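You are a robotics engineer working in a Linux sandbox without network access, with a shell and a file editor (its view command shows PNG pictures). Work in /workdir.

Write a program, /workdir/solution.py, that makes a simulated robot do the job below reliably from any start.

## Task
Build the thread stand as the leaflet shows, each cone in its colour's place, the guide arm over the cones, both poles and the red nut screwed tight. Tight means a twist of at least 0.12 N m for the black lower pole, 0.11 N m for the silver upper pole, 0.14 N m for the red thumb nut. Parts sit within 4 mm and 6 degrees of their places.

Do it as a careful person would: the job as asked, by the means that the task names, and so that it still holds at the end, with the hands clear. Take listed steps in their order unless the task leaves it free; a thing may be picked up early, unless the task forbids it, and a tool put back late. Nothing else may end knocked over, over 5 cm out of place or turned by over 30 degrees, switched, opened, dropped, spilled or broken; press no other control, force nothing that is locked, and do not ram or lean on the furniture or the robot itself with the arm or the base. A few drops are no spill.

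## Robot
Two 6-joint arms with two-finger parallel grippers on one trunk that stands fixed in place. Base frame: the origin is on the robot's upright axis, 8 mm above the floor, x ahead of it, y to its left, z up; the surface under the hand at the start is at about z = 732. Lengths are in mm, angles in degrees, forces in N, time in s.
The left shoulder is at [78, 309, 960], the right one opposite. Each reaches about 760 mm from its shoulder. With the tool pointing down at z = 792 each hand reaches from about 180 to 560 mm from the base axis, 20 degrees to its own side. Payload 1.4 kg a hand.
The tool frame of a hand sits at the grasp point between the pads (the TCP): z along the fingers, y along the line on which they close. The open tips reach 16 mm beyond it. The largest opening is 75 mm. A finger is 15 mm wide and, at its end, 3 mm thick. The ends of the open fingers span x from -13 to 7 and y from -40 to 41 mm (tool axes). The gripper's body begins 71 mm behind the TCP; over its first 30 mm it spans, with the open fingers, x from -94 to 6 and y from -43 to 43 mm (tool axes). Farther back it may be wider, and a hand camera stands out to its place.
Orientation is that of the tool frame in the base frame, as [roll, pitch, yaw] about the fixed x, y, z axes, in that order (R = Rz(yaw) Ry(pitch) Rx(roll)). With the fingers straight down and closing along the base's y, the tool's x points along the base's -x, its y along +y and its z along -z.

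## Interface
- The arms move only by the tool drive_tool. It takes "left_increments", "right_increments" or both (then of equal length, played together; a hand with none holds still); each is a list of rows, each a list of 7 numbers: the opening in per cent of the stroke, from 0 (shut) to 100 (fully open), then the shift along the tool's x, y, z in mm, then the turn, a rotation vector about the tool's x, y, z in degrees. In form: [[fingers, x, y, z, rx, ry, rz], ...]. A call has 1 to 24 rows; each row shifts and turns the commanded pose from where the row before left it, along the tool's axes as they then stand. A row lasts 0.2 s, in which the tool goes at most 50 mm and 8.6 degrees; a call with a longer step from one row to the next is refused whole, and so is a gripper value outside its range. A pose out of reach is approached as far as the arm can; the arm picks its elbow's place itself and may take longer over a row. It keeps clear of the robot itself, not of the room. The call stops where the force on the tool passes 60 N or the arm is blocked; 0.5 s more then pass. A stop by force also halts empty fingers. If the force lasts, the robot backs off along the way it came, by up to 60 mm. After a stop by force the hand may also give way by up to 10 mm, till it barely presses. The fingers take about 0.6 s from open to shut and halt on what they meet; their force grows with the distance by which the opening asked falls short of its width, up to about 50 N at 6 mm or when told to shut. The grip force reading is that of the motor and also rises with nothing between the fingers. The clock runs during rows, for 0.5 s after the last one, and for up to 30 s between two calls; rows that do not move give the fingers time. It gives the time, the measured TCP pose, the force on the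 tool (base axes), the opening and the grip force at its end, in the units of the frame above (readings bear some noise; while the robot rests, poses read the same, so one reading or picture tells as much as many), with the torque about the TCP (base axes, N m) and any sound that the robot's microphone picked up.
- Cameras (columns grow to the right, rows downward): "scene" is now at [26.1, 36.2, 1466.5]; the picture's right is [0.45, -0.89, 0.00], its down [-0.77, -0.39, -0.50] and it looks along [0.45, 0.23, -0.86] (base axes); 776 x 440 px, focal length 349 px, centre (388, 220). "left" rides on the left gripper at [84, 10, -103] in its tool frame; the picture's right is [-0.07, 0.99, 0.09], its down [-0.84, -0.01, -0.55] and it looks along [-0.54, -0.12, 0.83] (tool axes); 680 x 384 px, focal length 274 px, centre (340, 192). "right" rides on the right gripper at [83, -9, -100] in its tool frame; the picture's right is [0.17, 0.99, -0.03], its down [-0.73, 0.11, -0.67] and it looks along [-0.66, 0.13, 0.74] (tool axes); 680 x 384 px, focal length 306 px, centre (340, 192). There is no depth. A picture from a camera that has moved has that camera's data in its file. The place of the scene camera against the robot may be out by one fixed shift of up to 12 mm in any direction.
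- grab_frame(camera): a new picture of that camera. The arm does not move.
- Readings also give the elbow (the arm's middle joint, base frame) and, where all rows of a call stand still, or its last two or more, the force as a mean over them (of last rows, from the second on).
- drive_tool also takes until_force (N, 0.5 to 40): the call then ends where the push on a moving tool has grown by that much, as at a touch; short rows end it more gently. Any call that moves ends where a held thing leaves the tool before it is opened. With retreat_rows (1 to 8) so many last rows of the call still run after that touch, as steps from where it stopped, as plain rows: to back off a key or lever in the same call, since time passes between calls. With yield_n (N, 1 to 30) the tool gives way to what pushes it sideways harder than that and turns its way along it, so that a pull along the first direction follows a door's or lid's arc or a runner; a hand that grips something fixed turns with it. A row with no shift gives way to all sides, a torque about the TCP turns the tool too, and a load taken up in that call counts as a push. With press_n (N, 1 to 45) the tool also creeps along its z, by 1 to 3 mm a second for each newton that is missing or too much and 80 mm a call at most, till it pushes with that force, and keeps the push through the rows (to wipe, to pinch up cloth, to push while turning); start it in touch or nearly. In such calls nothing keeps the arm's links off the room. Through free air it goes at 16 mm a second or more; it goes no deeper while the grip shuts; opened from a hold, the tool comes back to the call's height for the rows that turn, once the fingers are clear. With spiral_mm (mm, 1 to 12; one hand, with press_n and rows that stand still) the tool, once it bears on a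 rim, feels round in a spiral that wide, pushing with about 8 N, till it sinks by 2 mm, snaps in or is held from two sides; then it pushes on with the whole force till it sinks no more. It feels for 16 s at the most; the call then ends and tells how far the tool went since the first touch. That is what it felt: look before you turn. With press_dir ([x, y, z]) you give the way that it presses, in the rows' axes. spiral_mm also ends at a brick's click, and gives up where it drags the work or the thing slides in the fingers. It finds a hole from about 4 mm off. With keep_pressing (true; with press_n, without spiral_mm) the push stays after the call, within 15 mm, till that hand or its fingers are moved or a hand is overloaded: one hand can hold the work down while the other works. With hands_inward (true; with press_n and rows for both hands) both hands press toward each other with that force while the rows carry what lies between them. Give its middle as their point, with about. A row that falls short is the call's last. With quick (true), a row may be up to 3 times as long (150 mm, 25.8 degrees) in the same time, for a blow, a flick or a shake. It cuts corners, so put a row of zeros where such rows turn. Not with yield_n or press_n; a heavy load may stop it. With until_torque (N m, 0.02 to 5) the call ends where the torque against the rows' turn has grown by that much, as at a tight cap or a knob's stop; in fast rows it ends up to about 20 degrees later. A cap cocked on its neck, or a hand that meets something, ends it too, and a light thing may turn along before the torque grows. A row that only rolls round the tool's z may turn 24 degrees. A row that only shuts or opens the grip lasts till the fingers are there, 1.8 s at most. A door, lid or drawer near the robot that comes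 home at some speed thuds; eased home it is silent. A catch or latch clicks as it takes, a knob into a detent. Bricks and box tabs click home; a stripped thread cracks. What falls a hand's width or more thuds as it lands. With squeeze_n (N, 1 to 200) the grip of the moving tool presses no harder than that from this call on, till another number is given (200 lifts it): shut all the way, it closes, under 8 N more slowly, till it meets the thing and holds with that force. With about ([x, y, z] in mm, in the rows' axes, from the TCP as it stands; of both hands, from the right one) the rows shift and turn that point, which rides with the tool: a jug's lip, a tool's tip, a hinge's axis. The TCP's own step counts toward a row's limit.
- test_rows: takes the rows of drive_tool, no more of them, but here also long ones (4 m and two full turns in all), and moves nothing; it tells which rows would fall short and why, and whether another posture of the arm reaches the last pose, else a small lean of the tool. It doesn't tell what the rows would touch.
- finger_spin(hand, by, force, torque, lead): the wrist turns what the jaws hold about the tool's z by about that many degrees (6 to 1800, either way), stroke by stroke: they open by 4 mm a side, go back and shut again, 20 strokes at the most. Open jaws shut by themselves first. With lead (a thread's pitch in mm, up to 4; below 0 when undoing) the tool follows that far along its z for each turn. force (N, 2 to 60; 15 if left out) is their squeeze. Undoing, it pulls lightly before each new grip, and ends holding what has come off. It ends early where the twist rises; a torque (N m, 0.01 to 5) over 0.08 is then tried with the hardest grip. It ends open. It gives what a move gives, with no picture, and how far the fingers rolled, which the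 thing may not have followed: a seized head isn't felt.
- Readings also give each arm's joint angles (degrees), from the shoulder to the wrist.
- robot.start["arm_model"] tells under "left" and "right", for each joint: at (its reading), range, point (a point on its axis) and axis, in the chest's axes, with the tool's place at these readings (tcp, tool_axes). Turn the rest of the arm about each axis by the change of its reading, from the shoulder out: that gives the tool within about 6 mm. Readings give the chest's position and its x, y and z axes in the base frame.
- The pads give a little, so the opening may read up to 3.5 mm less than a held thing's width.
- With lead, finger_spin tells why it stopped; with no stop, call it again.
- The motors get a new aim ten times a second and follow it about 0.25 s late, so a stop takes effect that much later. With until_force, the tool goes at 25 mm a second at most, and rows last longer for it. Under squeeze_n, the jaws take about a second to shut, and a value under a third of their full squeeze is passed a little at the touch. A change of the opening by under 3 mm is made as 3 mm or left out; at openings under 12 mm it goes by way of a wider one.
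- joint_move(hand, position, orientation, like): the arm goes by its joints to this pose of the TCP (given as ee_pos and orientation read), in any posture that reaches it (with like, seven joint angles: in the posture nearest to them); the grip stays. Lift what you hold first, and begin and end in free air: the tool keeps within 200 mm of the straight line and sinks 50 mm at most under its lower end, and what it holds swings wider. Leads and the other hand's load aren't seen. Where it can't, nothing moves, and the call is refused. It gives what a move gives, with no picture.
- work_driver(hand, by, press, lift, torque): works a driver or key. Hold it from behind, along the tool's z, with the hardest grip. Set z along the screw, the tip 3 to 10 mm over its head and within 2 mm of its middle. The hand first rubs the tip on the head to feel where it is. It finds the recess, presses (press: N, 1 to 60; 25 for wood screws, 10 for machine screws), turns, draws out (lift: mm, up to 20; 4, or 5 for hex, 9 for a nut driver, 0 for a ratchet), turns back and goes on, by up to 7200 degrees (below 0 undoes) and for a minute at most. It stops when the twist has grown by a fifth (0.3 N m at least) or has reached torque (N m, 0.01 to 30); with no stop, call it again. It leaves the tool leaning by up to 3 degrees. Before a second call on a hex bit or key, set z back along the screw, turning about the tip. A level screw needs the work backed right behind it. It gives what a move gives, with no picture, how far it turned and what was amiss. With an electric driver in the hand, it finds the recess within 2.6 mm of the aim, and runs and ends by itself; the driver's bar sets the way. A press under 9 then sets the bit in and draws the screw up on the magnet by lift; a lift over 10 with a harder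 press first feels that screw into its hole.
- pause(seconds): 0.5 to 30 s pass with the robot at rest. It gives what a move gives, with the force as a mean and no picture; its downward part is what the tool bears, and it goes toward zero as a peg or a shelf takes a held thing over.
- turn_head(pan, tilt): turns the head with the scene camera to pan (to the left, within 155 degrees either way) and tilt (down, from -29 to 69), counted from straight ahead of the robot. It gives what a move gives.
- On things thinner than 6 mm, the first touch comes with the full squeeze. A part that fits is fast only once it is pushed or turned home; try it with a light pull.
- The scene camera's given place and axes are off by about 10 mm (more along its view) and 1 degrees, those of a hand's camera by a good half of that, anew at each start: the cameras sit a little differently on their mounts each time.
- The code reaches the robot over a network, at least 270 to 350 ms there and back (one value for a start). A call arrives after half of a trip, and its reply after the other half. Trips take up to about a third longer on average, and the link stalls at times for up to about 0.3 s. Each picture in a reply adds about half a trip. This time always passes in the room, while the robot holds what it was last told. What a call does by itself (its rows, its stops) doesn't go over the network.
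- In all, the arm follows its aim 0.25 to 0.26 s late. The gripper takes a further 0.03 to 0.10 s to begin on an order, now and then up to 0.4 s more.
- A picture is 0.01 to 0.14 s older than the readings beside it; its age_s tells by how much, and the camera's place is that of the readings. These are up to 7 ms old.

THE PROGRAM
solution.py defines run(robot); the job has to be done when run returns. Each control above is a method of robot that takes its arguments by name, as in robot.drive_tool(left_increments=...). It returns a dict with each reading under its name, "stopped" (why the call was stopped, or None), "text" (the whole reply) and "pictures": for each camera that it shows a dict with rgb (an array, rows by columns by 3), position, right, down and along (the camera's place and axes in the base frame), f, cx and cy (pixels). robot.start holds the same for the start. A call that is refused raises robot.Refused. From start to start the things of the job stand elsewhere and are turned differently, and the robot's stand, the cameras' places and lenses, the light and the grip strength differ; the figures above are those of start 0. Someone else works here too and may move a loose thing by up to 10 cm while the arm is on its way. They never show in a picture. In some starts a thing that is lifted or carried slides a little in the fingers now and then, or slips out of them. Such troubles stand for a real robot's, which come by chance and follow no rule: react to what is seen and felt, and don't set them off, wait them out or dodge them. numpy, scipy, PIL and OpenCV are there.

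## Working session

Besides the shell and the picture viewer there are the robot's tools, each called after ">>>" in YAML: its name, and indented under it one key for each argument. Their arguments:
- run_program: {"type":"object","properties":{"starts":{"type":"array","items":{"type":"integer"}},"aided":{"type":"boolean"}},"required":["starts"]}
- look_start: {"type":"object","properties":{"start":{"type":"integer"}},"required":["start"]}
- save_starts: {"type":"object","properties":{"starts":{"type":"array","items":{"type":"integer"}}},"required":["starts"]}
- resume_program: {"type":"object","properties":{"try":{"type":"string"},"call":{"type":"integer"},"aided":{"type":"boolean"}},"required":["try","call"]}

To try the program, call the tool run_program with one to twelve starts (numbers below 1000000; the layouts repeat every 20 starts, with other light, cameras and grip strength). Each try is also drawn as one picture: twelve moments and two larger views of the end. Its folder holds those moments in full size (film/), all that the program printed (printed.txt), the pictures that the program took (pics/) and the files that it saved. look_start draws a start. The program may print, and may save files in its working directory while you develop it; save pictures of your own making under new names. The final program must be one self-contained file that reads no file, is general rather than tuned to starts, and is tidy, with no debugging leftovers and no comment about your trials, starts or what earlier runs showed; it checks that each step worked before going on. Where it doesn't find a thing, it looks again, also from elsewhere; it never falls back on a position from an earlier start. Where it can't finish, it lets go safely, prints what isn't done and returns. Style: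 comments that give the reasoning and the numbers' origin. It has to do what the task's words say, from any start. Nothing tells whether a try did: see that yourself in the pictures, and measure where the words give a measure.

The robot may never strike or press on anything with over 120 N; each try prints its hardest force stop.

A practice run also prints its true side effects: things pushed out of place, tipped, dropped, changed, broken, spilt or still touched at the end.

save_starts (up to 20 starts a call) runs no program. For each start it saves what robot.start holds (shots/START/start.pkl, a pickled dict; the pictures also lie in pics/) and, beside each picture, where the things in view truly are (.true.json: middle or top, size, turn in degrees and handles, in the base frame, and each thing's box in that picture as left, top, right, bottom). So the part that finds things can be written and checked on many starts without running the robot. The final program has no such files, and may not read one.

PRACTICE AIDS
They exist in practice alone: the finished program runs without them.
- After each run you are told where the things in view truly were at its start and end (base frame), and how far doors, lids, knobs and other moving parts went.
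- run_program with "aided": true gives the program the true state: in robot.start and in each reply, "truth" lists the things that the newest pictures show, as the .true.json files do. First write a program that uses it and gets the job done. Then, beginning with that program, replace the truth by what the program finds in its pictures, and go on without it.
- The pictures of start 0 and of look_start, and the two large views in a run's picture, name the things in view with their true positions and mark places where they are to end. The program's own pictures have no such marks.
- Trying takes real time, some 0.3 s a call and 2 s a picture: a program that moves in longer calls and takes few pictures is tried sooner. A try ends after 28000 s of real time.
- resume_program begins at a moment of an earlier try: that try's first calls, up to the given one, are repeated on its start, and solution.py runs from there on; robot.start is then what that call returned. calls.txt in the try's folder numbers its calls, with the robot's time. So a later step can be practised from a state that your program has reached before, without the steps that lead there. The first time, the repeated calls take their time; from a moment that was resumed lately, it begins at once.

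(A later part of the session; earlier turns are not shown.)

```bash
cd /workdir; cat src/a_geom.py src/b_shapes.py
```

```text
import itertools
from contextlib import suppress
from typing import NamedTuple

import cv2
import numpy as np
from scipy.spatial import ConvexHull
from scipy.spatial.transform import Rotation

# ----------------------------------------------------------------------------
# Frames. A pose is a 4 x 4 matrix; lengths are in mm and angles in degrees.
# ----------------------------------------------------------------------------
X, Y, Z = np.eye(3)
RAD = np.pi / 180
norm = np.linalg.norm


def unit(v):
    return np.asarray(v, float) / np.maximum(norm(v, axis=-1, keepdims=True), 1e-9)


def turn(vector):
    """The rotation matrix of a rotation vector."""
    return cv2.Rodrigues(np.asarray(vector, float) * RAD)[0]


def turn_of(R):
    """The rotation vector of a rotation matrix."""
    return Rotation.from_matrix(R).as_rotvec() / RAD


def swing(a, b):
    """The shortest rotation vector that takes direction a to direction b."""
    axis = np.cross(a, b)
    if norm(axis) < 1e-9:
        return np.zeros(3) if np.dot(a, b) > 0 else 180 * unit(np.cross(a, X + 0.3 * Y))
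    return unit(axis) * np.arctan2(norm(axis), np.dot(a, b)) / RAD


def pose(R=np.eye(3), p=(0, 0, 0)):
    T = np.eye(4)
    T[:3, :3], T[:3, 3] = R, p
    return T


def inv(T):
    return pose(T[:3, :3].T, -T[:3, :3].T @ T[:3, 3])


def apply(T, points):
    return np.asarray(points, float) @ T[:3, :3].T + T[:3, 3]


def shifted(T, by):
    return pose(T[:3, :3], T[:3, 3] + by)


def turned(T, vector, about):
    R = turn(vector)
    return pose(R, about - R @ about) @ T


def between(A, B, share):
    R = A[:3, :3] @ turn(share * turn_of(A[:3, :3].T @ B[:3, :3]))
    return pose(R, A[:3, 3] + share * (B[:3, 3] - A[:3, 3]))


def apart(A, B):
    """The distance and the angle between two poses."""
    return norm(A[:3, 3] - B[:3, 3]), norm(turn_of(A[:3, :3].T @ B[:3, :3]))


def level(v):
    return np.multiply(v, (1, 1, 0))


def heading(v):
    return np.arctan2(v[1], v[0]) / RAD


def wrap(angle):
    return (angle + 180) % 360 - 180


def tilt_of(T):
    return np.arccos(np.clip(T[2, 2], -1, 1)) / RAD


# ----------------------------------------------------------------------------
# Solids (for clearance and for what hides what) and edges (for the pictures).
# ----------------------------------------------------------------------------
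class Round:
    """A truncated cone along z."""

    def __init__(self, r0, z0, r1, z1, x=0.0, y=0.0):
        self.r0, self.z0, self.r1, self.z1, self.at = r0, z0, r1, z1, np.array([x, y, 0.0])
        self.slope = (r1 - r0) / (z1 - z0)

    def distance(self, P):
        z = np.clip(P[:, 2], self.z0, self.z1)
        side = np.hypot(P[:, 0] - self.at[0], P[:, 1] - self.at[1]) - self.r0 - self.slope * (z - self.z0)
        end = np.maximum(self.z0 - P[:, 2], P[:, 2] - self.z1)
        return np.where((side > 0) & (end > 0), np.hypot(side, end), np.maximum(side, end))

    def hides(self, P, eye, grow):
        """Which of the lines from the points P to the eye pass through the grown solid."""
        D, Q = eye - P, P - self.at
        dz = np.where(np.abs(D[:, 2]) < 1e-9, 1e-9, D[:, 2])
        ta, tb = (self.z0 - grow - Q[:, 2]) / dz, (self.z1 + grow - Q[:, 2]) / dz
        lo, hi = np.maximum(np.minimum(ta, tb), 0), np.minimum(np.maximum(ta, tb), 1)
        r, dr = self.r0 + grow + self.slope * (Q[:, 2] - self.z0), self.slope * dz
        a = D[:, 0] ** 2 + D[:, 1] ** 2 - dr ** 2
        b = Q[:, 0] * D[:, 0] + Q[:, 1] * D[:, 1] - r * dr
        c = Q[:, 0] ** 2 + Q[:, 1] ** 2 - r ** 2
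        t = np.array([lo, hi, np.clip(-b / np.maximum(a, 1e-9), lo, hi)])
        return (lo < hi) & ((a * t * t + 2 * b * t + c).min(0) < 0)

    def cloud(self, step):
        """Points all over the surface."""
        rings = [(r, z) for r, z in np.linspace((self.r0, self.z0), (self.r1, self.z1),
                                                int((self.z1 - self.z0) / step) + 2)]
        rings += [(r, self.z1) for r in np.arange(self.r1 - step, 0, -step)]
        return np.vstack([ring(r, z, max(6, int(2 * np.pi * r / step))) + self.at for r, z in rings])


class Hull:
    """The convex hull of some corners."""

    def __init__(self, corners):
        self.corners = np.asarray(corners, float)
        hull = ConvexHull(self.corners)
        self.faces, self.planes = hull.simplices, np.unique(hull.equations.round(5), axis=0)

    def distance(self, P):
        return (P @ self.planes[:, :3].T + self.planes[:, 3]).max(1)

    def hides(self, P, eye, grow):
        start = P @ self.planes[:, :3].T + self.planes[:, 3] - grow
        rate = (eye - P) @ self.planes[:, :3].T
        rate = np.where(np.abs(rate) < 1e-9, 1e-9, rate)
        t = -start / rate
        return np.where(rate < 0, t, 0).max(1, initial=0) < np.where(rate > 0, t, 1).min(1, initial=1)

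    def cloud(self, step):
        points = []
        for a, b, c in self.corners[self.faces]:
            n = int(max(norm(b - a), norm(c - a), norm(c - b)) / step) + 1
            i, j = np.nonzero(np.add.outer(np.arange(n + 1), np.arange(n + 1)) <= n)
            points.append(a + np.outer(i / n, b - a) + np.outer(j / n, c - a))
        points = np.vstack([self.corners] + points)
        return points[np.unique(np.round(points / step), axis=0, return_index=True)[1]]


def ring(r, z, n):
    a = np.linspace(0, 2 * np.pi, n, endpoint=False)
    return np.stack([r * np.cos(a), r * np.sin(a), np.full(n, float(z))], 1)


def slab(outline, z0, z1):
    return Hull([(x, y, z) for x, y in outline for z in (z0, z1)])


def box(x0, x1, y0, y1, z0, z1):
    return Hull(list(itertools.product((x0, x1), (y0, y1), (z0, z1))))


class Shape:
    """Solids, and the edges by which a camera knows them: the sides of round solids,
    circles (r, z, x, y) and straight lines. Faint edges help a fit but prove nothing."""

    def __init__(self, solids, sides=(), circles=(), lines=(), faint=(), step=5.0):
        self.solids, self.lines = solids, [(np.array(line, float), True) for line in lines]
        self.sides = [(s, True) for s in sides] + [(s, False) for s in faint if isinstance(s, Round)]
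        self.circles = [(c, True) for c in circles] + [(c, False) for c in faint if not isinstance(c, Round)]
        self.clouds = [s.cloud(step) for s in solids]
        self.cloud = np.vstack(self.clouds)
        self.low, self.high = self.cloud.min(0), self.cloud.max(0)
        self.middle = (self.low + self.high) / 2
        self.radius = norm(self.cloud - self.middle, axis=1).max()

    def distance(self, P):
        return np.min([s.distance(P) for s in self.solids], axis=0)

    def hides(self, P, eye, grow):
        hidden = np.zeros(len(P), bool)
        near = norm(np.cross(unit(P - eye), self.middle - eye), axis=1) < self.radius + grow + 1
        if near.any():
            hidden[near] = np.any([s.hides(P[near], eye, grow) for s in self.solids], axis=0)
        return hidden

    def edges(self, eye, pixel):
        """Points on the edges as seen from eye, their tangents, and which must show.
        pixel is the size of one in mm; circles of only a few are left out."""
        lines, found, step = list(self.lines), [], max(3.5 * pixel, self.radius / 22)
        for s, sure in self.sides:
            e = eye - s.at
            graze = (s.r0 + s.slope * (e[2] - s.z0)) / max(np.hypot(e[0], e[1]), 1e-6)
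            if abs(graze) < 0.95:
                for a in np.arctan2(e[1], e[0]) + np.array([-1, 1]) * np.arccos(graze):
                    out = np.array([np.cos(a), np.sin(a), 0])
                    lines.append((s.at + [out * s.r0 + Z * s.z0, out * s.r1 + Z * s.z1], sure))
        for (a, b), sure in lines:
            n = int(norm(b - a) / step) + 1
            found.append((a + np.outer((np.arange(n) + 0.5) / n, b - a), np.tile(unit(b - a), (n, 1)), [sure] * n))
        for (r, z, *at), sure in self.circles:
            P = ring(r, z, int(max(np.clip(3 * r / pixel, 10, 20), 2 * np.pi * r / step)) * (r > min(2 * pixel, 6)))
            found.append((P + [*(at or (0, 0)), 0], np.cross(Z, P) / r, np.full(len(P), sure)))
        return [np.concatenate(column) for column in zip(*found)]


def rim(outline, heights, trim=4.0):
    """The straight edges of an outline at some heights, without their rounded corners."""
    lines = []
    for a, b in zip(np.array(outline, float), np.roll(outline, -1, axis=0)):
        lines += [((*(a + trim * unit(b - a)), z), (*(b - trim * unit(b - a)), z)) for z in heights]
    return lines


def lathe(profile, sides, circles, faint=(), faint_sides=()):
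    solids = [Round(*piece) for piece in profile]
    return Shape(solids, [solids[i] for i in sides], circles, (), [*faint, *(solids[i] for i in faint_sides)], 4.0)


# ----------------------------------------------------------------------------
# The kit, measured by fitting these outlines to close pictures. A kit's size
# differs by some percent as a whole; that factor is estimated with the poses.
# Each part's origin is in the middle of its underside, z up.
# ----------------------------------------------------------------------------
FOOT_TOP, BOSS_TOP, STUD_TOP = 18.7, 28.4, 40.0
FOOT_HOLES = [(k * 84.2, -27.5) for k in (-1, 0, 1)]     # left to right, as the leaflet shows them
FOOT_STUD = (0.0, 45.9)
RACK_TOP, RACK_BLOCK_TOP = 20.9, 45.4
RACK_SPINDLES = [(x, -2.3, 7.5) for x in (-71.7, -23.9, 23.9)]
GUIDE_TOP, GUIDE_HUB_TOP = 4.4, 18.5
GUIDE_HOLES = [(k * 84.2, -36.8) for k in (-1, 0, 1)]
GUIDE_HUB = (0.0, 36.8)
LOWER_SHOULDER, LOWER_TOP = 119.0, 130.0
UPPER_SHOULDER, UPPER_TOP = 99.3, 128.0
SPINDLE_LENGTH, EYELET_STEM = 104.5, 4.3
SPINDLE_REST, CENTRE_REST, CONE_REST = 3.4, 36.0, 22.8      # heights over the foot's underside, once built
# How far a screwed part goes down over its stud, and how much of that takes turning.
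THREADS = {"lower pole": (11.6, 4.0), "upper pole": (9.4, 3.4), "nut": (9.6, 6.9)}
LEAFLET_UP = np.array([0, np.sin(30 * RAD), np.cos(30 * RAD)])   # it leans back by 30 degrees


def foot_shape():
    outline = [(-129.2, -68.9), (129.2, -68.9), (129.2, 10.6), (28.7, 67.9), (-28.7, 67.9), (-129.2, 10.6)]
    boss = Round(13.0, FOOT_TOP, 10.4, BOSS_TOP, *FOOT_STUD)
    stud = Round(3.3, BOSS_TOP, 3.3, STUD_TOP, *FOOT_STUD)
    return Shape([slab(outline, 0, FOOT_TOP), boss, stud], [stud], [(3.6, FOOT_TOP, *at) for at in FOOT_HOLES],
                 rim(outline, (0.3, FOOT_TOP)),
                 [(13.0, FOOT_TOP, *FOOT_STUD), (10.4, BOSS_TOP, *FOOT_STUD), (2.9, STUD_TOP, *FOOT_STUD)], step=7.0)


def rack_shape():
    board = [(-100.4, -98.0), (100.4, -98.0), (100.4, 98.0), (-100.4, 98.0)]
    block = [(-88.9, -15.7), (41.2, -15.7), (41.2, 11.2), (-88.9, 11.2)]
    return Shape([slab(board, 0, RACK_TOP), slab(block, RACK_TOP, RACK_BLOCK_TOP)], (),
                 [(4.3, RACK_TOP, x, -69.2) for x, _, _ in RACK_SPINDLES],
                 rim(board, (0, RACK_TOP)) + rim(block, (RACK_TOP, RACK_BLOCK_TOP))[:2], step=8.0)


def guide_shape():
    hub = Round(10.3, 0, 10.3, GUIDE_HUB_TOP, *GUIDE_HUB)
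    outline = [(-7.5, 30), (-7.5, -26.2), (-97.6, -26.2), (-97.6, -47.4), (97.6, -47.4), (97.6, -26.2),
               (7.5, -26.2), (7.5, 30)]
    return Shape([box(-97.6, 97.6, -47.4, -26.2, 0, GUIDE_TOP), box(-7.5, 7.5, -28, 30, 0, GUIDE_TOP), hub], [hub],
                 [(4.3, GUIDE_TOP, *at) for at in GUIDE_HOLES]
                 + [(r, z, *GUIDE_HUB) for r, z in ((10.3, GUIDE_HUB_TOP), (3.8, GUIDE_HUB_TOP), (10.3, 0.2))],
                 rim(outline, (0, GUIDE_TOP))[:-2], step=4.0)


def on_leaflet(points):
    """Points given across and up the sheet, in the leaflet's frame."""
    points = np.array(points, float)
    return points[:, :1] * X + points[:, 1:] * LEAFLET_UP


def leaflet_shape():
    sheet = on_leaflet([(-223.5, 6), (223.5, 6), (223.5, 324.5), (-223.5, 324.5)])
    plan = on_leaflet([(114, 29.5), (206.5, 29.5), (206.5, 58.5), (170, 79.5), (150, 79.5), (114, 58.5)])
    lines = [line for corners in (sheet, plan) for line in zip(corners, np.roll(corners, -1, axis=0))]
    return Shape([Hull([*sheet, (-223.5, 165, 0), (223.5, 165, 0)])], lines=lines, step=14.0)


CONE = lathe([(25.5, 0, 25.0, 9.6), (27.5, 9.6, 21.5, 93.2), (21.5, 93.2, 13.8, 98.0), (13.8, 98.0, 13.0, 104.8)],
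             [1], [(27.5, 9.6), (21.5, 93.2), (10.4, 104.8)], [(13.8, 98.0), (13.0, 104.8)])
SHAPES = {
    "foot": foot_shape(), "rack": rack_shape(), "guide arm": guide_shape(), "leaflet": leaflet_shape(),
    "teal cone": CONE, "orange cone": CONE, "cream cone": CONE,
    "dish": lathe([(37.0, 0, 37.0, 3.5), (10.1, 3.5, 10.1, 16.5)], [], [(37.0, 0), (37.0, 3.5)],
                  [(10.1, 16.5), (4.0, 16.5)]),
    "centre": lathe([(20.2, 0, 15.1, 28.4)], [], [(15.1, 28.4), (3.8, 28.4)], [(20.2, 0)], [0]),
    "eyelet": lathe([(3.8, 0, 3.8, 4.3), (6.9, 4.3, 6.9, 13.0)], [1], [(6.9, 4.3), (6.9, 13.0)],
                    [(3.8, 0), (2.5, 13.6), (2.5, -0.1)], [0]),
    "nut": lathe([(8.0, 0, 8.0, 5.1), (14.5, 5.1, 14.5, 15.6)], [1], [(14.5, 5.1), (14.5, 15.6), (3.6, 15.6)],
                 [(8.0, 0)], [0]),
    "spindle": lathe([(3.7, 0, 3.7, SPINDLE_LENGTH)], [0], [], [(3.7, 0.6), (3.7, SPINDLE_LENGTH - 0.6)]),
    "lower pole": lathe([(8.25, 0, 8.25, LOWER_SHOULDER), (3.65, LOWER_SHOULDER, 3.65, LOWER_TOP)], [0, 1],
                        [(8.25, 0), (8.25, LOWER_SHOULDER)], [(3.65, LOWER_TOP - 0.6)]),
    "upper pole": lathe([(7.5, 0, 7.5, UPPER_SHOULDER), (3.65, UPPER_SHOULDER, 3.65, UPPER_TOP)], [0, 1],
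                        [], [(7.5, 0), (7.5, UPPER_SHOULDER), (3.65, UPPER_TOP - 0.6)]),
}
CONES = ("teal cone", "orange cone", "cream cone")
STEEL = ("spindle", "upper pole")


def finger_shape(side):
    """A finger in tool axes, its pad at y = 0: a triangular plate, straight on the camera's
    side. Its outline was triangulated from pictures at different openings."""
    cuts = [(15.0, -5.3, 0, 2.8), (-12.2, -29.5, 1, 7.7), (-44.8, -62.0, 4, 21.5), (-57.0, -94.0, 5, 23.0)]
    solids = [Hull([(x, side * y, z) for z, back, *faces in pair for x in (back, 5.4) for y in faces])
              for pair in zip(cuts, cuts[1:])]
    line = np.array([(5.3, 21.5, -44.8), (5.3, 7.7, -12.2), (5.4, 2.75, 15.1), (5.1, 0.2, 14.7), (-5.3, 0.15, 14.8),
                     (-17.8, 0.2, 1.0), (-36.2, 1.4, -19.2)]) * [1, side, 1]
    return Shape(solids, lines=list(zip(line, line[1:])), step=9.0)


# The rest of the robot, from the task's figures and from pictures of it; a little generous.
FINGERS = {side: finger_shape(side) for side in (-1, 1)}
PALM = Shape([box(-95, 8, -50, 50, -82, -55), Round(31, -190, 31, -82, -44, 0)], step=14.0)
BRACKET = Shape([box(-105, 0, -12, 12, -21, -2)], step=14.0)         # in tool axes, from the camera
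CAMERA_BOX = Shape([box(-17, 17, -15, 15, -26, -2)], step=10.0)      # in the camera's axes
WRIST = Shape([box(-105, -30, -33, 33, 20, 106), box(-45, 38, -42, 42, -38, 45)], step=22.0)
FOREARM = Shape([box(-98, 35, -45, 45, -40, 70), box(-95, -25, -36, 36, 70, 245)], step=25.0)
UPPER_ARM = Shape([Round(52, -40, 48, 264)], step=28.0)
TRUNK = Shape([box(-80, 160, -450, 450, 865, 895), Round(40, 895, 40, 1400, -45, 0),
               Round(55, 895, 55, 1010, 60, 300), Round(55, 895, 55, 1010, 60, -300)], step=18.0)
TIP_CORNERS = [(-5.3, 0, 15), (5.4, 0, 15)]
STROKE = 75.0
```

```bash
cd /workdir; cat src/f_motion.py src/g_look.py
```

```text
# ----------------------------------------------------------------------------
# Moving without touching anything.
# ----------------------------------------------------------------------------
class Trouble(Exception):
    """A step didn't work; the caller looks again and retries it."""


class NoWay(Trouble):
    """An arm has no free way to a pose; nothing has moved."""


class Room:
    """All that one arm has to keep clear of, as points, frozen at this moment."""

    def __init__(self, world, hand, without=(), close_work=False, reserved=()):
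        """For close work the other arm is taken to be out of the way, and the fingers, which then move
        slowly and under the camera, need a third of the clearance. reserved: more bodies to avoid."""
        self.world, self.hand, self.arm, self.close_work = world, hand, world.arms[hand], close_work
        things = [t for t in world.things if t not in without and t.root().parent is not self.arm]
        # A thing that is missed may still be where it was, until it is found again.
        missed = [body for kind, body in world.missed.items() if len(world.all(kind)) < KIT[kind] and not close_work]
        bodies = [*bodies_of(things), *missed, *reserved, *world.robot_bodies([] if close_work else [OTHER[hand]])]
        self.points = np.vstack([apply(T, shape.cloud * scale) for shape, T, scale in bodies])
        self.squares, self.floor = (self.points ** 2).sum(1), world.table_z() + world.unseen_height
        held = world.held(hand)
        self.load = [] if held is None or held in without else [(held.shape, held.relative(), held.scale())]

    def clearance(self, bodies, enough=60.0):
        """The least distance of some bodies from the room, or enough if it is more."""
        for shape, T, scale in bodies:
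            middle = apply(T, shape.middle * scale)
            enough = min(enough, (shape.cloud @ T[2, :3]).min() * scale + T[2, 3] - self.floor)
            reach = shape.radius * scale + max(enough, 0)
            P = self.points[self.squares - self.points @ (2 * middle) < reach ** 2 - middle @ middle]
            P = apply(inv(T), P) / scale
            P = P[((P > shape.low - max(enough, 0)) & (P < shape.high + max(enough, 0))).all(1)]
            if len(P):
                enough = min(enough, shape.distance(P).min() * scale)
        return enough

    def around(self, q, gap=None, enough=60.0):
        """The clearance of the arm and its load at these joint angles."""
        bodies = self.world.arm_bodies(self.hand, q, gap)[:-1]
        tool = bodies[2][1]
        if self.close_work:
            enough, bodies = 3 * self.clearance(bodies[:2], enough / 3), bodies[2:]
        return self.clearance(bodies + [(shape, tool @ T, scale) for shape, T, scale in self.load], enough)

    def along(self, poses, gap=None, enough=60.0):
        """The least clearance on straight lines through some tool poses; -99 if out of reach."""
        for A, B in zip(poses, poses[1:]):
            for share in np.linspace(0, 1, int(max(apart(A, B)) / 12) + 2):
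                q = self.arm.solve(between(A, B, share))
                if joint_room(q) < 0:
                    return -99.0
                enough = self.around(q, gap, enough)
                if enough < 0:
                    return enough
        return enough

    def route(self, start, goal, margin):
        """Joint angles to pass on the way, found by growing a tree from both ends, or None.
        The margin that is asked grows from what there is at the ends."""
        ends = [(self.arm.pose(q)[:3, 3], min(0.7 * c, c - 1.5)) for q in (start, goal) for c in [self.around(q)]]
        random, trees = np.random.default_rng(0), [[[start]], [[goal]]]

        def spare(q):
            at = self.arm.pose(q)[:3, 3]
            return self.around(q) - min(margin, *(least + 0.007 * margin * norm(at - end) for end, least in ends))

        def passable(a, b):
            length, done = np.abs(b - a) @ LEVERS, 0.0
            while done < length:
                more = spare(a + (b - a) * done / length)
                if more < 0:
                    return False
                done += more + 10
            return True

        def anywhere(wild):
            """Between the ends, with the shoulder leaning back, which lifts the hand and draws it in."""
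            via = start + (goal - start) * np.clip(random.uniform(-0.3, 1.3), 0, 1)
            return via + wild * random.uniform(0.2, 1) * random.normal([0, -25, 0, 0, 0, 0], [20, 15, 20, 20, 15, 15])

        def onward(tree):
            """A short way on from a branch, mostly upward; that gets out of narrow places."""
            T = self.arm.pose(tree[random.integers(len(tree))][-1])
            return self.arm.solve(shifted(turned(T, Z * random.normal(0, 15), T[:3, 3]), random.normal(Z * 45, 40)))

        path = [start, goal] if passable(start, goal) else None
        for attempt in range(400):
            if path:
                break
            via = onward(trees[attempt % 2]) if attempt > 30 and attempt % 3 else anywhere(min(1, 0.3 + attempt / 60))
            if joint_room(via) < 0 or spare(via) < 0:
                continue
            links = []
            for tree in trees:
                near = sorted(tree, key=lambda branch: np.abs(branch[-1] - via) @ LEVERS)[:3]
                link = next((branch for branch in near if passable(branch[-1], via)), None)
                if link:
                    tree.append(link + [via])
                    links.append(link)
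            if len(links) == 2:
                path = links[0] + [via] + links[1][::-1]
        for i in range(len(path or ()) - 2, 0, -1):
            if passable(path[i - 1], path[i + 1]):
                del path[i]
        return path


LEVERS = np.array([700, 700, 500, 270, 200, 120]) * RAD     # mm that a degree of each joint moves the hand at most
SIGHT = unit([-0.35, 0, 0.94])      # in tool axes: where a hand's camera sees past the fingers
PARKED = {hand: pose(tool_turn(60 * side, 20), (200, 560 * side, 1030)) for hand, side in zip(HANDS, (1, -1))}


class Rig:
    """The robot's controls, with every reply and picture passed on to the world."""

    def __init__(self, robot):
        self.robot, self.reply, self.world = robot, robot.start, World(robot.start)
        self.arms = self.world.arms
        self.opening = {hand: arm.gap for hand, arm in self.arms.items()}       # as last asked, in mm
        self.aims, self.holds = {}, {}

    def call(self, control, **arguments):
        try:
            self.reply = getattr(self.robot, control)(**arguments)
        except self.robot.Refused as refusal:
            raise Trouble("%s was refused: %s" % (control, refusal))
        for hand, arm in self.arms.items():
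            arm.moved_to(read_pose(self.reply, hand))
            arm.gap = self.reply[hand + "_finger_gap"]
        return self.reply["stopped"]

    def picture(self, camera):
        return self.world.view(camera, self.robot.grab_frame(camera=camera)["pictures"][camera])

    def look(self, camera):
        view = self.picture(camera)
        view.found = keep_up(self.world, view)
        if view.found:
            find_missing(self.world, view)
        return view

    def rows(self, hand, angles):
        """The rows that lead through a series of joint readings."""
        poses, opening = [link_frames(hand, q)[6] for q in angles], min(100.0, 100 * self.opening[hand] / STROKE)
        steps = [inv(A) @ B for A, B in zip(poses, poses[1:])]
        return np.round([[opening, *step[:3, 3], *turn_of(step[:3, :3])] for step in steps], 3).tolist()

    def play(self, hand, rows, **options):
        for first in range(0, len(rows), 24):
            if self.call("drive_tool", **{hand + "_increments": rows[first:first + 24]}, **options):
                break
        return self.reply["stopped"]

    def go(self, hand, T):
        """Take the tool to a pose by a free way. A narrow one is taken at half the speed, so as not to cut corners."""
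        arm = self.arms[hand]
        goal = arm.solve(T)
        if joint_room(goal) < -2:
            raise NoWay("out of the %s arm's reach" % hand)
        room = Room(self.world, hand)
        for pace in (1.0, 0.5):
            path = room.route(arm.q, goal, 22 * pace)
            if path:
                break
        else:
            raise NoWay("no free way for the %s arm" % hand)
        angles = [self.aims.pop(hand, arm.q), arm.q]
        for a, b in zip(path, path[1:]):
            fine = [link_frames(hand, q)[6] for q in np.linspace(a, b, 9)]
            steps = 8 / pace * max(np.max(np.divide(apart(A, B), (40, 8))) for A, B in zip(fine, fine[1:]))
            angles += list(np.linspace(a, b, int(steps) + 2)[1:])
        if self.play(hand, self.rows(hand, angles)):
            raise Trouble("the %s arm was stopped: %s" % (hand, self.reply["stopped"]))

    def line(self, hand, *goals, step=12.0, touching=False, **options):
        """Take the tool straight through some poses, step mm in a row. Returns why it was stopped, if it was.
        The soft arm presses with about 1.3 N for each mm that its aim lies beyond what it touches, so with
        touching that aim is remembered, and the next move begins by taking it back."""
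        arm = self.arms[hand]
        angles = [self.aims.get(hand, arm.solve(arm.pose()))]
        for A, B in zip((arm.pose(angles[0]), *goals), goals):
            count = int(np.max(np.divide(apart(A, B), (step, min(1.5 * step, 7.5))))) + 1
            angles += [arm.solve(between(A, B, share)) for share in np.linspace(0, 1, count + 1)[1:]]
        if min(map(joint_room, angles[1:])) < min(-3, joint_room(arm.q) - 1):
            raise Trouble("out of the %s arm's reach" % hand)
        if self.aims.pop(hand, None) is not None or touching:
            arm.strain()
        if not self.play(hand, self.rows(hand, angles), **options) and touching:
            self.aims[hand] = angles[-1]
        return self.reply["stopped"]

    def relax(self, hand):
        """Stop pressing, or the hand would spring forward as it lets go."""
        if hand in self.aims:
            self.line(hand, self.arms[hand].pose())

    def settle(self, hand, T, within=0.7):
        """Friction leaves the tool about a millimetre off its command, and a joint that breaks
        free overshoots, so add a part of what is missing until it is close. Height matters less."""
        for _ in range(8):
            now = self.arms[hand].pose()
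            if norm((T[:3, 3] - now[:3, 3]) * (1, 1, 0.5)) < within and apart(now, T)[1] < 1:
                break
            self.line(hand, between(now, T, 0.7))

    def fingers(self, hand, opening, **options):
        self.opening[hand] = opening
        self.play(hand, [[min(100.0, 100 * opening / STROKE), 0, 0, 0, 0, 0, 0]], **options)
        return self.arms[hand].gap

    def park(self, hand):
        if apart(self.arms[hand].pose(), PARKED[hand])[0] > 60:
            self.go(hand, PARKED[hand])

    def viewpoint(self, hand, point, yaw, pitch, distance):
        """The tool pose from which the hand's camera has a point well in its picture."""
        R = tool_turn(yaw, pitch)
        return pose(R, point - R @ (self.world.cameras[hand].relative()[:3, 3] + distance * SIGHT))


# ----------------------------------------------------------------------------
# Looking around.
# ----------------------------------------------------------------------------
def watch(rig, hand, point, cost, reserved=()):
    """Bring a hand's camera to where it sees a point. cost(yaw, pitch, distance) ranks the
    viewpoints. Returns whether one could be reached."""
    world, arm = rig.world, rig.arms[hand]
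    room, blockers = Room(world, hand, reserved=reserved), world.blockers([OTHER[hand]])
    options = itertools.product(heading(point - arm.root) + np.arange(-90, 91, 15), range(-30, 61, 15),
                                (170, 210, 260, 320, 390, 470))
    routes = 0
    for option in sorted(options, key=lambda option: cost(*option)):
        T = rig.viewpoint(hand, point, *option)
        q, eye = arm.solve(T), (T @ world.cameras[hand].relative())[:3, 3]
        if joint_room(q) > 4 and q[2] > 42 and world.visible(point[None], eye, blockers)[0] and room.around(q) > 28:
            try:
                rig.go(hand, T)
                return True
            except NoWay:
                routes += 1
                if routes == 3:
                    break
    return False


def near(yaw, pitch, distance):
    """A cost for watch: how far a viewpoint is from this one."""
    return lambda y, p, d: abs(wrap(y - yaw)) + abs(p - pitch) + abs(d - distance) / 4


def look_at(rig, hand, thing, side, distance=230):
    """Whether a thing shows in a close picture, taken so many degrees aside of the arm's direction."""
    P = thing.point(thing.shape.cloud)
    top = level(P.mean(0)) + Z * (P[:, 2].max() + 3)
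    wish = near(heading(top - ROOTS[hand]) + side, 15, distance)
    return watch(rig, hand, top, wish) and thing in rig.look(hand).found


def confirm(rig, hand, thing):
    """Look at a thing from other sides until it shows."""
    return any(thing in rig.world.things and look_at(rig, hand, thing, side) for side in (35, -35, 0))


def overlook(rig, pan=15):
    """A picture from the head, with all that it shows taken in."""
    if norm(np.subtract(rig.reply["head pan, tilt"], (pan, 57))) > 2:
        rig.call("turn_head", pan=pan, tilt=57)
    view = rig.picture("scene")
    if rig.world.unseen_height:
        find_table(rig.world, view)
    view.found = keep_up(rig.world, view)
    find_missing(rig.world, view)
    return view


def search_views(rig):
    """Pictures of the whole table: from the head, then from each hand over its own side."""
    for hand in HANDS:
        rig.park(hand)
    for pan in (15, 40, -15):
        yield overlook(rig, pan)
    for hand, rows in (("left", (50, 300, 550)), ("right", (50, -200))):
        for y, x in itertools.product(rows, (350, 580)):
            point = np.array([x, y, rig.world.table_z() + 110])
            if watch(rig, hand, point, near(heading(point - ROOTS[hand]), -15, 260)):
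                yield rig.look(hand)
        rig.park(hand)


def look_for(rig, kind, count):
    """Search until so many things of a kind are known, standing or fallen. Returns whether they are."""
    world, views = rig.world, search_views(rig)
    while len(world.all(kind)) < count:
        view = next(views, None)
        if view is None:
            return False
        if view.found and len(world.all(kind)) < count:
            find_one(world, view, kind, fallen=True)
    return True


def calibrate(rig, hand):
    """Show the arm's camera the known things from varied postures; that tells the arm's errors."""
    world, root = rig.world, ROOTS[hand]
    foot = world.one("foot").pose()[:3, 3]
    own = [t.pose()[:3, 3] for t in world.things if t.kind in (CONES if hand == "left" else ("rack", "guide arm"))]
    own = np.mean(own or [foot], axis=0)
    matched = 0
    for share, yaw, pitch, distance in ((0.5, 0, -15, 280), (0.5, 30, 0, 280), (1, 0, 0, 210), (1, -30, -15, 210),
                                        (0, -45, 0, 210), (0, 0, 15, 210), (0, 45, 0, 210)):
        point = foot + share * (own - foot)
        if watch(rig, hand, point + Z * 110, near(heading(point - root) + yaw, pitch, distance)):
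            view = rig.picture(hand)
            if rig.opening[hand] > 30 and world.fit_fingers(view, hand):
                rig.fingers(hand, 25)
                view = rig.picture(hand)
                world.fit_fingers(view, hand)
            matched += len(keep_up(world, view)) > 1
            if matched > 2:
                find_missing(world, view)
    rig.fingers(hand, STROKE)
    rig.park(hand)
    if matched < 4:
        raise Trouble("the %s camera's pictures don't agree with the head's" % hand)


def survey(rig):
    """Find the kit, learn the arms' errors and read the leaflet. Returns the cones from left to right."""
    world = rig.world
    view = world.view("scene", rig.robot.start["pictures"]["scene"])
    find_table(world, view)
    if find_one(world, view, "foot"):
        find_leaflet(world, view)       # it stands tall enough to be in an arm's way
    for hand in HANDS:
        rig.opening[hand] = STROKE
        rig.park(hand)
    for pan in (10, 35, -12):
        overlook(rig, pan)
    if not world.one("foot") or not world.one("leaflet"):
        raise Trouble("the foot or the leaflet doesn't show")
    for hand in HANDS:
        calibrate(rig, hand)
    world.unseen_height = 0.0
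    orders = [read_colour_order(world, overlook(rig))]
    for hand, side in itertools.product(HANDS, (0, 30, -30)):
        if orders[-1] and orders.count(orders[-1]) > 1:
            break
        point = world.one("leaflet").point(on_leaflet([(0, 100)])[0] - 5 * Y)
        if watch(rig, hand, point, near(heading(point - ROOTS[hand]) + side, 30, 320)):
            view = rig.look(hand)
            world.fit(view, [world.one("leaflet")], world.blockers())
            orders.append(read_colour_order(world, view))
    else:
        raise Trouble("the cones' colours can't be read from the leaflet")
    for kind, count in KIT.items():
        look_for(rig, kind, count)
    return orders[-1]
```

```bash
cd /workdir; cat src/d_world.py
```

```text
# ----------------------------------------------------------------------------
# Pictures.
# ----------------------------------------------------------------------------
class View:
    """One picture, with the camera frame that took it."""

    def __init__(self, picture, camera):
        self.camera, self.f = camera, float(picture["f"])
        self.centre = np.array([picture["cx"], picture["cy"]]) - 0.5       # pixel centres lie on whole numbers
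        self.rgb = np.asarray(picture["rgb"], np.float32)
        self.smooth = cv2.GaussianBlur(self.rgb, (0, 0), 0.6)
        self.size = np.array(self.rgb.shape[1::-1])
        # An edge must stand out from the camera's grain, which most neighbours differ by.
        self.grain = max(1.0, float(np.median(norm(self.smooth[::3, 2::3] - self.smooth[::3, :-2:3], axis=2))))
        self.maps, self.tones, self.found = None, None, []

    def project(self, P, C=None):
        C = self.camera.pose() if C is None else C
        local = (P - C[:3, 3]) @ C[:3, :3]
        return local[..., :2] / np.maximum(local[..., 2:], 1.0) * self.f + self.centre

    def inside(self, uv, border=4):
        return ((uv > border) & (uv < self.size - 1 - border)).all(-1)

    def on_plane(self, uv, z):
        """Where the rays through these pixels meet a level plane."""
        C = self.camera.pose()
        flat = (np.asarray(uv, float) - self.centre) / self.f
        ray = np.concatenate([flat, np.ones_like(flat[..., :1])], -1) @ C[:3, :3].T
        return C[:3, 3] + ray * (z - C[2, 3]) / np.minimum(ray[..., 2:], -1e-3)

    def edge_maps(self):
        """For eight directions, how clearly an edge crosses each pixel that way (0 to 1)."""
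        if self.maps is None:
            soft = cv2.GaussianBlur(self.rgb, (0, 0), 1.0)
            gx, gy = cv2.Sobel(soft, -1, 1, 0, scale=1 / 8), cv2.Sobel(soft, -1, 0, 1, scale=1 / 8)
            xx, xy, yy = (np.einsum("ijk,ijk->ij", a, b) for a, b in ((gx, gx), (gx, gy), (gy, gy)))
            power = xx + yy + 1e-6
            strength = np.sqrt(power) / (np.sqrt(power) + 2 * self.grain) * power / (power + 0.3 * self.grain ** 2)
            c, s = (xx - yy) / power, 2 * xy / power
            self.maps = np.array([cv2.GaussianBlur(strength * np.maximum(c * np.cos(a) + s * np.sin(a), 0) ** 2,
                                                   (0, 0), 0.8) for a in np.arange(8, dtype=np.float32) * np.pi / 4])
        return self.maps

    def nearest_edges(self, uv, normals, reach):
        """For each point, how far along its normal the likeliest edge is, and a weight for it."""
        along = np.arange(-2.5 * reach - 2, 2.5 * reach + 2.01, 0.5)
        line = uv[:, None] + along[:, None] * normals[:, None]
        beside = normals[:, None, ::-1] * [1, -1]
        profile = np.mean([cv2.remap(self.smooth, (line + k * beside).astype(np.float32), None, cv2.INTER_LINEAR,
                                     borderMode=cv2.BORDER_REPLICATE) for k in (-1, 0, 1)], axis=0)
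        slope = norm(profile[:, 4:] - profile[:, :-4], axis=2) / self.grain
        left, mid, right, along = slope[:, :-2], slope[:, 1:-1], slope[:, 2:], along[3:-3]
        merit = (mid > left) * (mid >= right) * (mid > 1.8) * np.minimum(mid, 12) * np.exp(-0.5 * (along / reach) ** 2)
        best = np.arange(len(uv)), merit.argmax(1)
        left, mid, right, found = left[best], mid[best], right[best], merit[best] > 0
        offset = along[best[1]] + 0.25 * (left - right) / np.minimum(left - 2 * mid + right, -1e-6)
        return np.where(found, offset, 0), np.where(found, np.minimum(mid / 7, 1), 0)


class Outline:
    """The visible edge points of a body in one picture, in the body's frame."""

    def __init__(self, body, view, points, tangents, sure):
        self.body, self.view, self.points, self.tangents, self.sure = body, view, points, tangents, sure

    def predict(self, C, camera_twists):
        """Pixels, normals, and how the pixels move with the state (n x 2 x state)."""
        body, view = self.body, self.view
        T = body.pose()
        P = apply(T, self.points * body.scale())
        uv = view.project(P, C)
        normals = unit(view.project(P + 0.1 * self.tangents @ T[:3, :3].T, C) - uv)[:, ::-1] * [1, -1]
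        depth = np.maximum((P - C[:3, 3]) @ C[:3, 2], 1.0)
        per_mm = (view.f * C[:3, :2].T - (uv - view.centre)[:, :, None] * C[:3, 2]) / depth[:, None, None]
        J = np.concatenate([per_mm, np.cross(P[:, None], per_mm)], 2).reshape(-1, 6) @ (body.twists() - camera_twists)
        J = J.reshape(len(P), 2, -1)
        if body.size is not None:
            J[:, :, body.size[0]] = np.einsum("nij,nj->ni", per_mm, P - body.root().pose()[:3, 3])
        return uv, normals, J


class World:
    """The belief, the bodies that it is about, and the fitting of pictures to them."""
    FOUND = 0.55        # a fit in the right place finds 0.7 to 1 of its edges, one in clutter about 0.3

    def __init__(self, start):
        self.belief = belief = Belief()
        self.table, self.head = Table(belief), Head(belief)
        self.size = belief.add([1.0], [0.025])
        self.leaflet_size = belief.add([1.0], [0.02])
        self.arms = {hand: Arm(belief, hand, start) for hand in HANDS}
        # The spreads of the cameras' places are the task's figures.
        self.cameras = {"scene": Frame(self.head, np.eye(4), [7, 7, 11, 0.8, 0.8, 0.8])}
        for hand, arm in self.arms.items():
            mount = inv(read_pose(start, hand)) @ camera_pose(start["pictures"][hand])
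            self.cameras[hand] = Frame(arm, mount, [4, 4, 4, 0.4, 0.4, 0.4])
        self.things = []
        self.missed = {}            # for a kind, the body of the one that was last missed
        self.unseen_height = 120.0  # hands stay this far over the table until the survey is done
        self.table_top = None       # the table's outline, once the scene camera has seen it

    def table_z(self):
        return self.table.pose()[2, 3]

    def add(self, kind, parent, local, spread):
        self.things.append(Thing(kind, self.leaflet_size if kind == "leaflet" else self.size, parent, local, spread))
        return self.things[-1]

    def forget(self, thing):
        for rider in [t for t in self.things if t.parent is thing]:
            self.forget(rider)
        self.things.remove(thing)
        self.belief.reset(thing.index, 0, np.zeros(6))
        self.belief.free += list(thing.index)

    def all(self, kind):
        return [t for t in self.things if t.kind == kind]

    def one(self, kind):
        return next(iter(self.all(kind)), None)

    def held(self, hand):
        return next((t for t in self.things if t.parent is self.arms[hand]), None)

    def hand_bodies(self, hand, T, gap):
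        """(shape, pose, scale) of the fingers, the palm and the camera with the tool at T."""
        bodies = [(shape, T @ pose(p=Y * side * gap / 2), 1.0) for side, shape in FINGERS.items()]
        camera = self.cameras[hand].relative()
        return bodies + [(PALM, T, 1.0), (BRACKET, T @ pose(p=camera[:3, 3]), 1.0), (CAMERA_BOX, T @ camera, 1.0)]

    def arm_bodies(self, hand, q=None, gap=None):
        arm = self.arms[hand]
        frames = arm.frames(q)
        return (self.hand_bodies(hand, frames[6], arm.gap if gap is None else gap)
                + [(WRIST, frames[3], 1.0), (FOREARM, frames[2], 1.0), (UPPER_ARM, frames[1], 1.0)])

    def robot_bodies(self, hands=HANDS):
        return [body for hand in hands for body in self.arm_bodies(hand)] + [(TRUNK, np.eye(4), 1.0)]

    def view(self, name, picture):
        read = camera_pose(picture)
        if name == "scene":
            self.head.read = read
        else:
            self.arms[name].moved_to(read @ inv(self.cameras[name].local))
        return View(picture, self.cameras[name])

    def blockers(self, hands=HANDS):
        """All that can hide an edge: (shape, inverse pose, scale, thing or None)."""
        return ([(t.shape, inv(t.pose()), t.scale(), t) for t in self.things]
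                + [(shape, inv(T), 1.0, None) for shape, T, _ in self.robot_bodies(hands)])

    def visible(self, P, eye, blockers, owner=None):
        """Which points the eye sees. Other bodies are grown, since their edges confuse too."""
        seen = np.ones(len(P), bool)
        middle = P.mean(0)
        width, way = norm(P - middle, axis=1).max(), unit(middle - eye)
        for shape, into, scale, thing in blockers:
            local_eye = apply(into, eye) / scale
            to_middle = shape.middle - local_eye
            if norm(to_middle) ** 2 - (to_middle @ into[:3, :3] @ way) ** 2 < (shape.radius + 2 * width + 5) ** 2:
                grow = -0.15 if thing is not None and (thing is owner or thing.kind in CARRIERS) else 1.0
                seen &= ~shape.hides(apply(into, P) / scale, local_eye, grow)
        return seen

    def outline(self, view, body, blockers):
        """The body's visible edges, or None if too little of it shows."""
        C, T, scale = view.camera.pose(), body.pose(), body.scale()
        eye = apply(inv(T), C[:3, 3]) / scale
        points, tangents, sure = body.shape.edges(eye, norm(eye - body.shape.middle) / view.f)
        P = apply(T, points * scale)
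        # Closer than 65 mm, the model's own errors would be more than a pixel.
        seen = view.inside(view.project(P, C)) & ((P - C[:3, 3]) @ C[:3, 2] > 65)
        if seen.any():
            seen[seen] = self.visible(P[seen], C[:3, 3], blockers, body)
            body.shown = seen.sum() / max(1, (~body.shape.hides(points, eye, -0.15)).sum())
        return Outline(body, view, points[seen], tangents[seen], sure[seen]) if (seen & sure).sum() >= 8 else None

    def predict(self, view, outlines):
        C, V = view.camera.pose(), view.camera.twists()
        return [outline.predict(C, V) for outline in outlines]

    def search(self, view, outlines, ignore=None):
        """Move the state to where the outlines lie best on edges, within its doubt."""
        belief = self.belief
        uv, normals, J = (np.concatenate(column) for column in zip(*self.predict(view, outlines)))
        some = np.linspace(0, len(uv) - 1, min(len(uv), 160)).astype(int)
        uv, normals, J = uv[some], normals[some], J[some].reshape(2 * len(some), -1)
        # The few ways in which the doubt can shift the picture, and by how many pixels each.
        JP = J @ belief.P
        power, modes = np.linalg.eigh(JP @ J.T)
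        keep = np.flatnonzero(power > 0.6 ** 2 * len(uv))[::-1][:6]
        if not len(keep):
            return
        power, modes = power[keep], modes[:, keep]
        pixels = np.sqrt(power / len(uv))
        maps = view.edge_maps() if ignore is None else view.edge_maps() * ~ignore
        way = np.round(np.arctan2(normals[:, 1], normals[:, 0]) / np.pi * 8).astype(int) % 8

        def merit(tries):
            at = np.clip(np.round(uv + ((tries * np.sqrt(power)) @ modes.T).reshape(len(tries), -1, 2)),
                         0, view.size - 1).astype(int)
            return maps[way, at[..., 1], at[..., 0]].mean(1) - 0.004 * (tries ** 2).sum(1)

        step = 1.5
        while np.prod(2 * np.floor(3.2 * pixels / step) + 1) > 12000:
            step *= 1.1
        tries = np.array(list(itertools.product(*[np.arange(-n, n + 1) * step / p
                                                  for p, n in zip(pixels, np.floor(3.2 * pixels / step))])))
        best = tries[np.argsort(-merit(tries))[:12]]
        random = np.random.default_rng(0)
        for width in step * 0.6 ** np.arange(1, 6):
            near = best[:, None] + random.normal(size=(len(best), 50, len(keep))) * np.minimum(width / pixels, 1)
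            near[:, 0] = best
            merits = merit(near.reshape(-1, len(keep))).reshape(len(best), -1)
            best = near[np.arange(len(best)), merits.argmax(1)]
        belief.x += JP.T @ modes @ (best[merits.max(1).argmax()] / np.sqrt(power))

    def refine(self, view, outlines, prior):
        """Iterated Kalman update from the state prior. Returns the covariance that goes with
        the new state, and which points of each outline lie on edges."""
        belief = self.belief
        for reach in (2.5, 1.8, 1.3, 1.0, 0.8):
            rows, misfits, hits = [], [], []
            for outline, (uv, normals, J) in zip(outlines, self.predict(view, outlines)):
                offset, weight = view.nearest_edges(uv, normals, reach)
                hits.append((np.abs(offset) < 1.1) & (weight > 0))
                weight = np.sqrt(weight * min(1, 80 / len(uv))) / (1 + (1.5 * offset / reach) ** 2) / (0.5 * reach)
                # Edge errors aren't independent: the model is good to 0.2 mm, and steel mirrors what is
                # behind it, so a whole outline may be shifted, swollen or tapered. Take that part out.
                distance = norm(apply(outline.body.pose(), outline.points.mean(0)) - view.camera.pose()[:3, 3])
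                outward = (uv - uv.mean(0)) / (norm(uv.std(0)) + 1e-6)
                swell = np.sign((outward * normals).sum(1, keepdims=True)) * (2.5 if outline.body.kind in STEEL else 1)
                common = np.c_[normals, swell, swell * outward]
                u, s, _ = np.linalg.svd(common * weight[:, None] * np.hypot(0.15, 0.15 * view.f / distance), False)
                block = np.c_[np.einsum("ni,nij->nj", normals, J), offset] * weight[:, None]
                block -= u @ ((1 - 1 / np.sqrt(1 + s * s))[:, None] * (u.T @ block))
                rows.append(block[:, :-1])
                misfits.append(block[:, -1])
            H, misfit = np.vstack(rows), np.concatenate(misfits)
            used = np.flatnonzero(H.any(0) & (belief.P.diagonal() > 0))
            H, P = H[:, used], belief.P[used]
            information = H.T @ H
            gain = np.linalg.solve(np.eye(len(used)) + P[:, used] @ information, P).T
            belief.x = prior + gain @ H.T @ (misfit + H @ (belief.x - prior)[used])
        P = belief.P - gain @ information @ P
        return (P + P.T) / 2, hits

    def fit(self, view, bodies, blockers, accept=None, ignore=None):
        """Fit bodies to a picture together, and keep what is learnt from those that match."""
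        belief, prior = self.belief, self.belief.x.copy()
        outlines = [o for o in (self.outline(view, body, blockers) for body in bodies) if o]
        if not outlines:
            return []
        self.search(view, outlines, ignore)
        while outlines:
            P, hits = self.refine(view, outlines, prior)
            for outline, hit in zip(outlines, hits):
                outline.body.match, outline.body.support = hit[outline.sure].mean(), hit.mean()
            good = [o for o in outlines if o.body.match >= self.FOUND and (accept is None or accept(o.body))]
            if len(good) == len(outlines):
                belief.P = P
                return [o.body for o in good]
            if sum(min(len(o.points), 60) for o in good) < 0.35 * sum(min(len(o.points), 60) for o in outlines):
                break
            outlines = good
        belief.x = prior
        return []

    def fit_fingers(self, view, hand):
        return len(self.fit(view, [Finger(self.arms[hand], side) for side in FINGERS], [])) == 2

    def fit_camera(self, view, things):
        """Fit well known things together. If most of them don't match, try again with more play in the arm."""
        belief, arm, fits = self.belief, view.camera.parent, []
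        prior = belief.x, belief.P
        for play in (0, 5):
            belief.x, belief.P = prior[0].copy(), prior[1].copy()
            if play:
                arm.strain(play)
            found = self.fit(view, things, self.blockers())
            shown = [t for t in things if t.match is not None and t.parent is not arm]
            share = np.average([t in found for t in shown], weights=[t.shown for t in shown]) if shown else 1
            fits.append((share - 0.04 * play, found, belief.x, belief.P, [(t.match, t.support) for t in things]))
            if share > 0.65 or arm is self.head:
                break
        _, found, belief.x, belief.P, matches = max(fits, key=lambda fit: fit[0])
        for thing, match in zip(things, matches):
            thing.match, thing.support = match
        return found

    def track(self, view):
        """Fit a picture to the known things: the well known ones together, which fixes the
        camera, then each doubtful one by itself. Returns those that were found."""
        belief = self.belief
        for thing in self.things:
            thing.shown, thing.match = 0.0, None
            if thing.parent is self.table:
                thing.loosen(lying(0.04, 0.01 * (thing.kind in CARRIERS), 0))
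        steady = [t for t in self.things if t.steady or t.root() is not t and not t.built
                  or t.parent is self.table and self.unseen_height and t.kind != "leaflet"]
        found = self.fit_camera(view, steady)
        for thing in sorted(self.things, key=lambda t: -t.shape.radius):
            if thing not in steady and thing.kind != "leaflet":
                found += self.fit(view, [thing], self.blockers(), lambda t: has_colour(self, view, t))
        for thing in self.things:
            thing.local = nudged(thing.local, belief.x[thing.index])
            belief.x[thing.index] = 0
            thing.steady |= thing in found and view.camera.parent is not self.head
        return found
```

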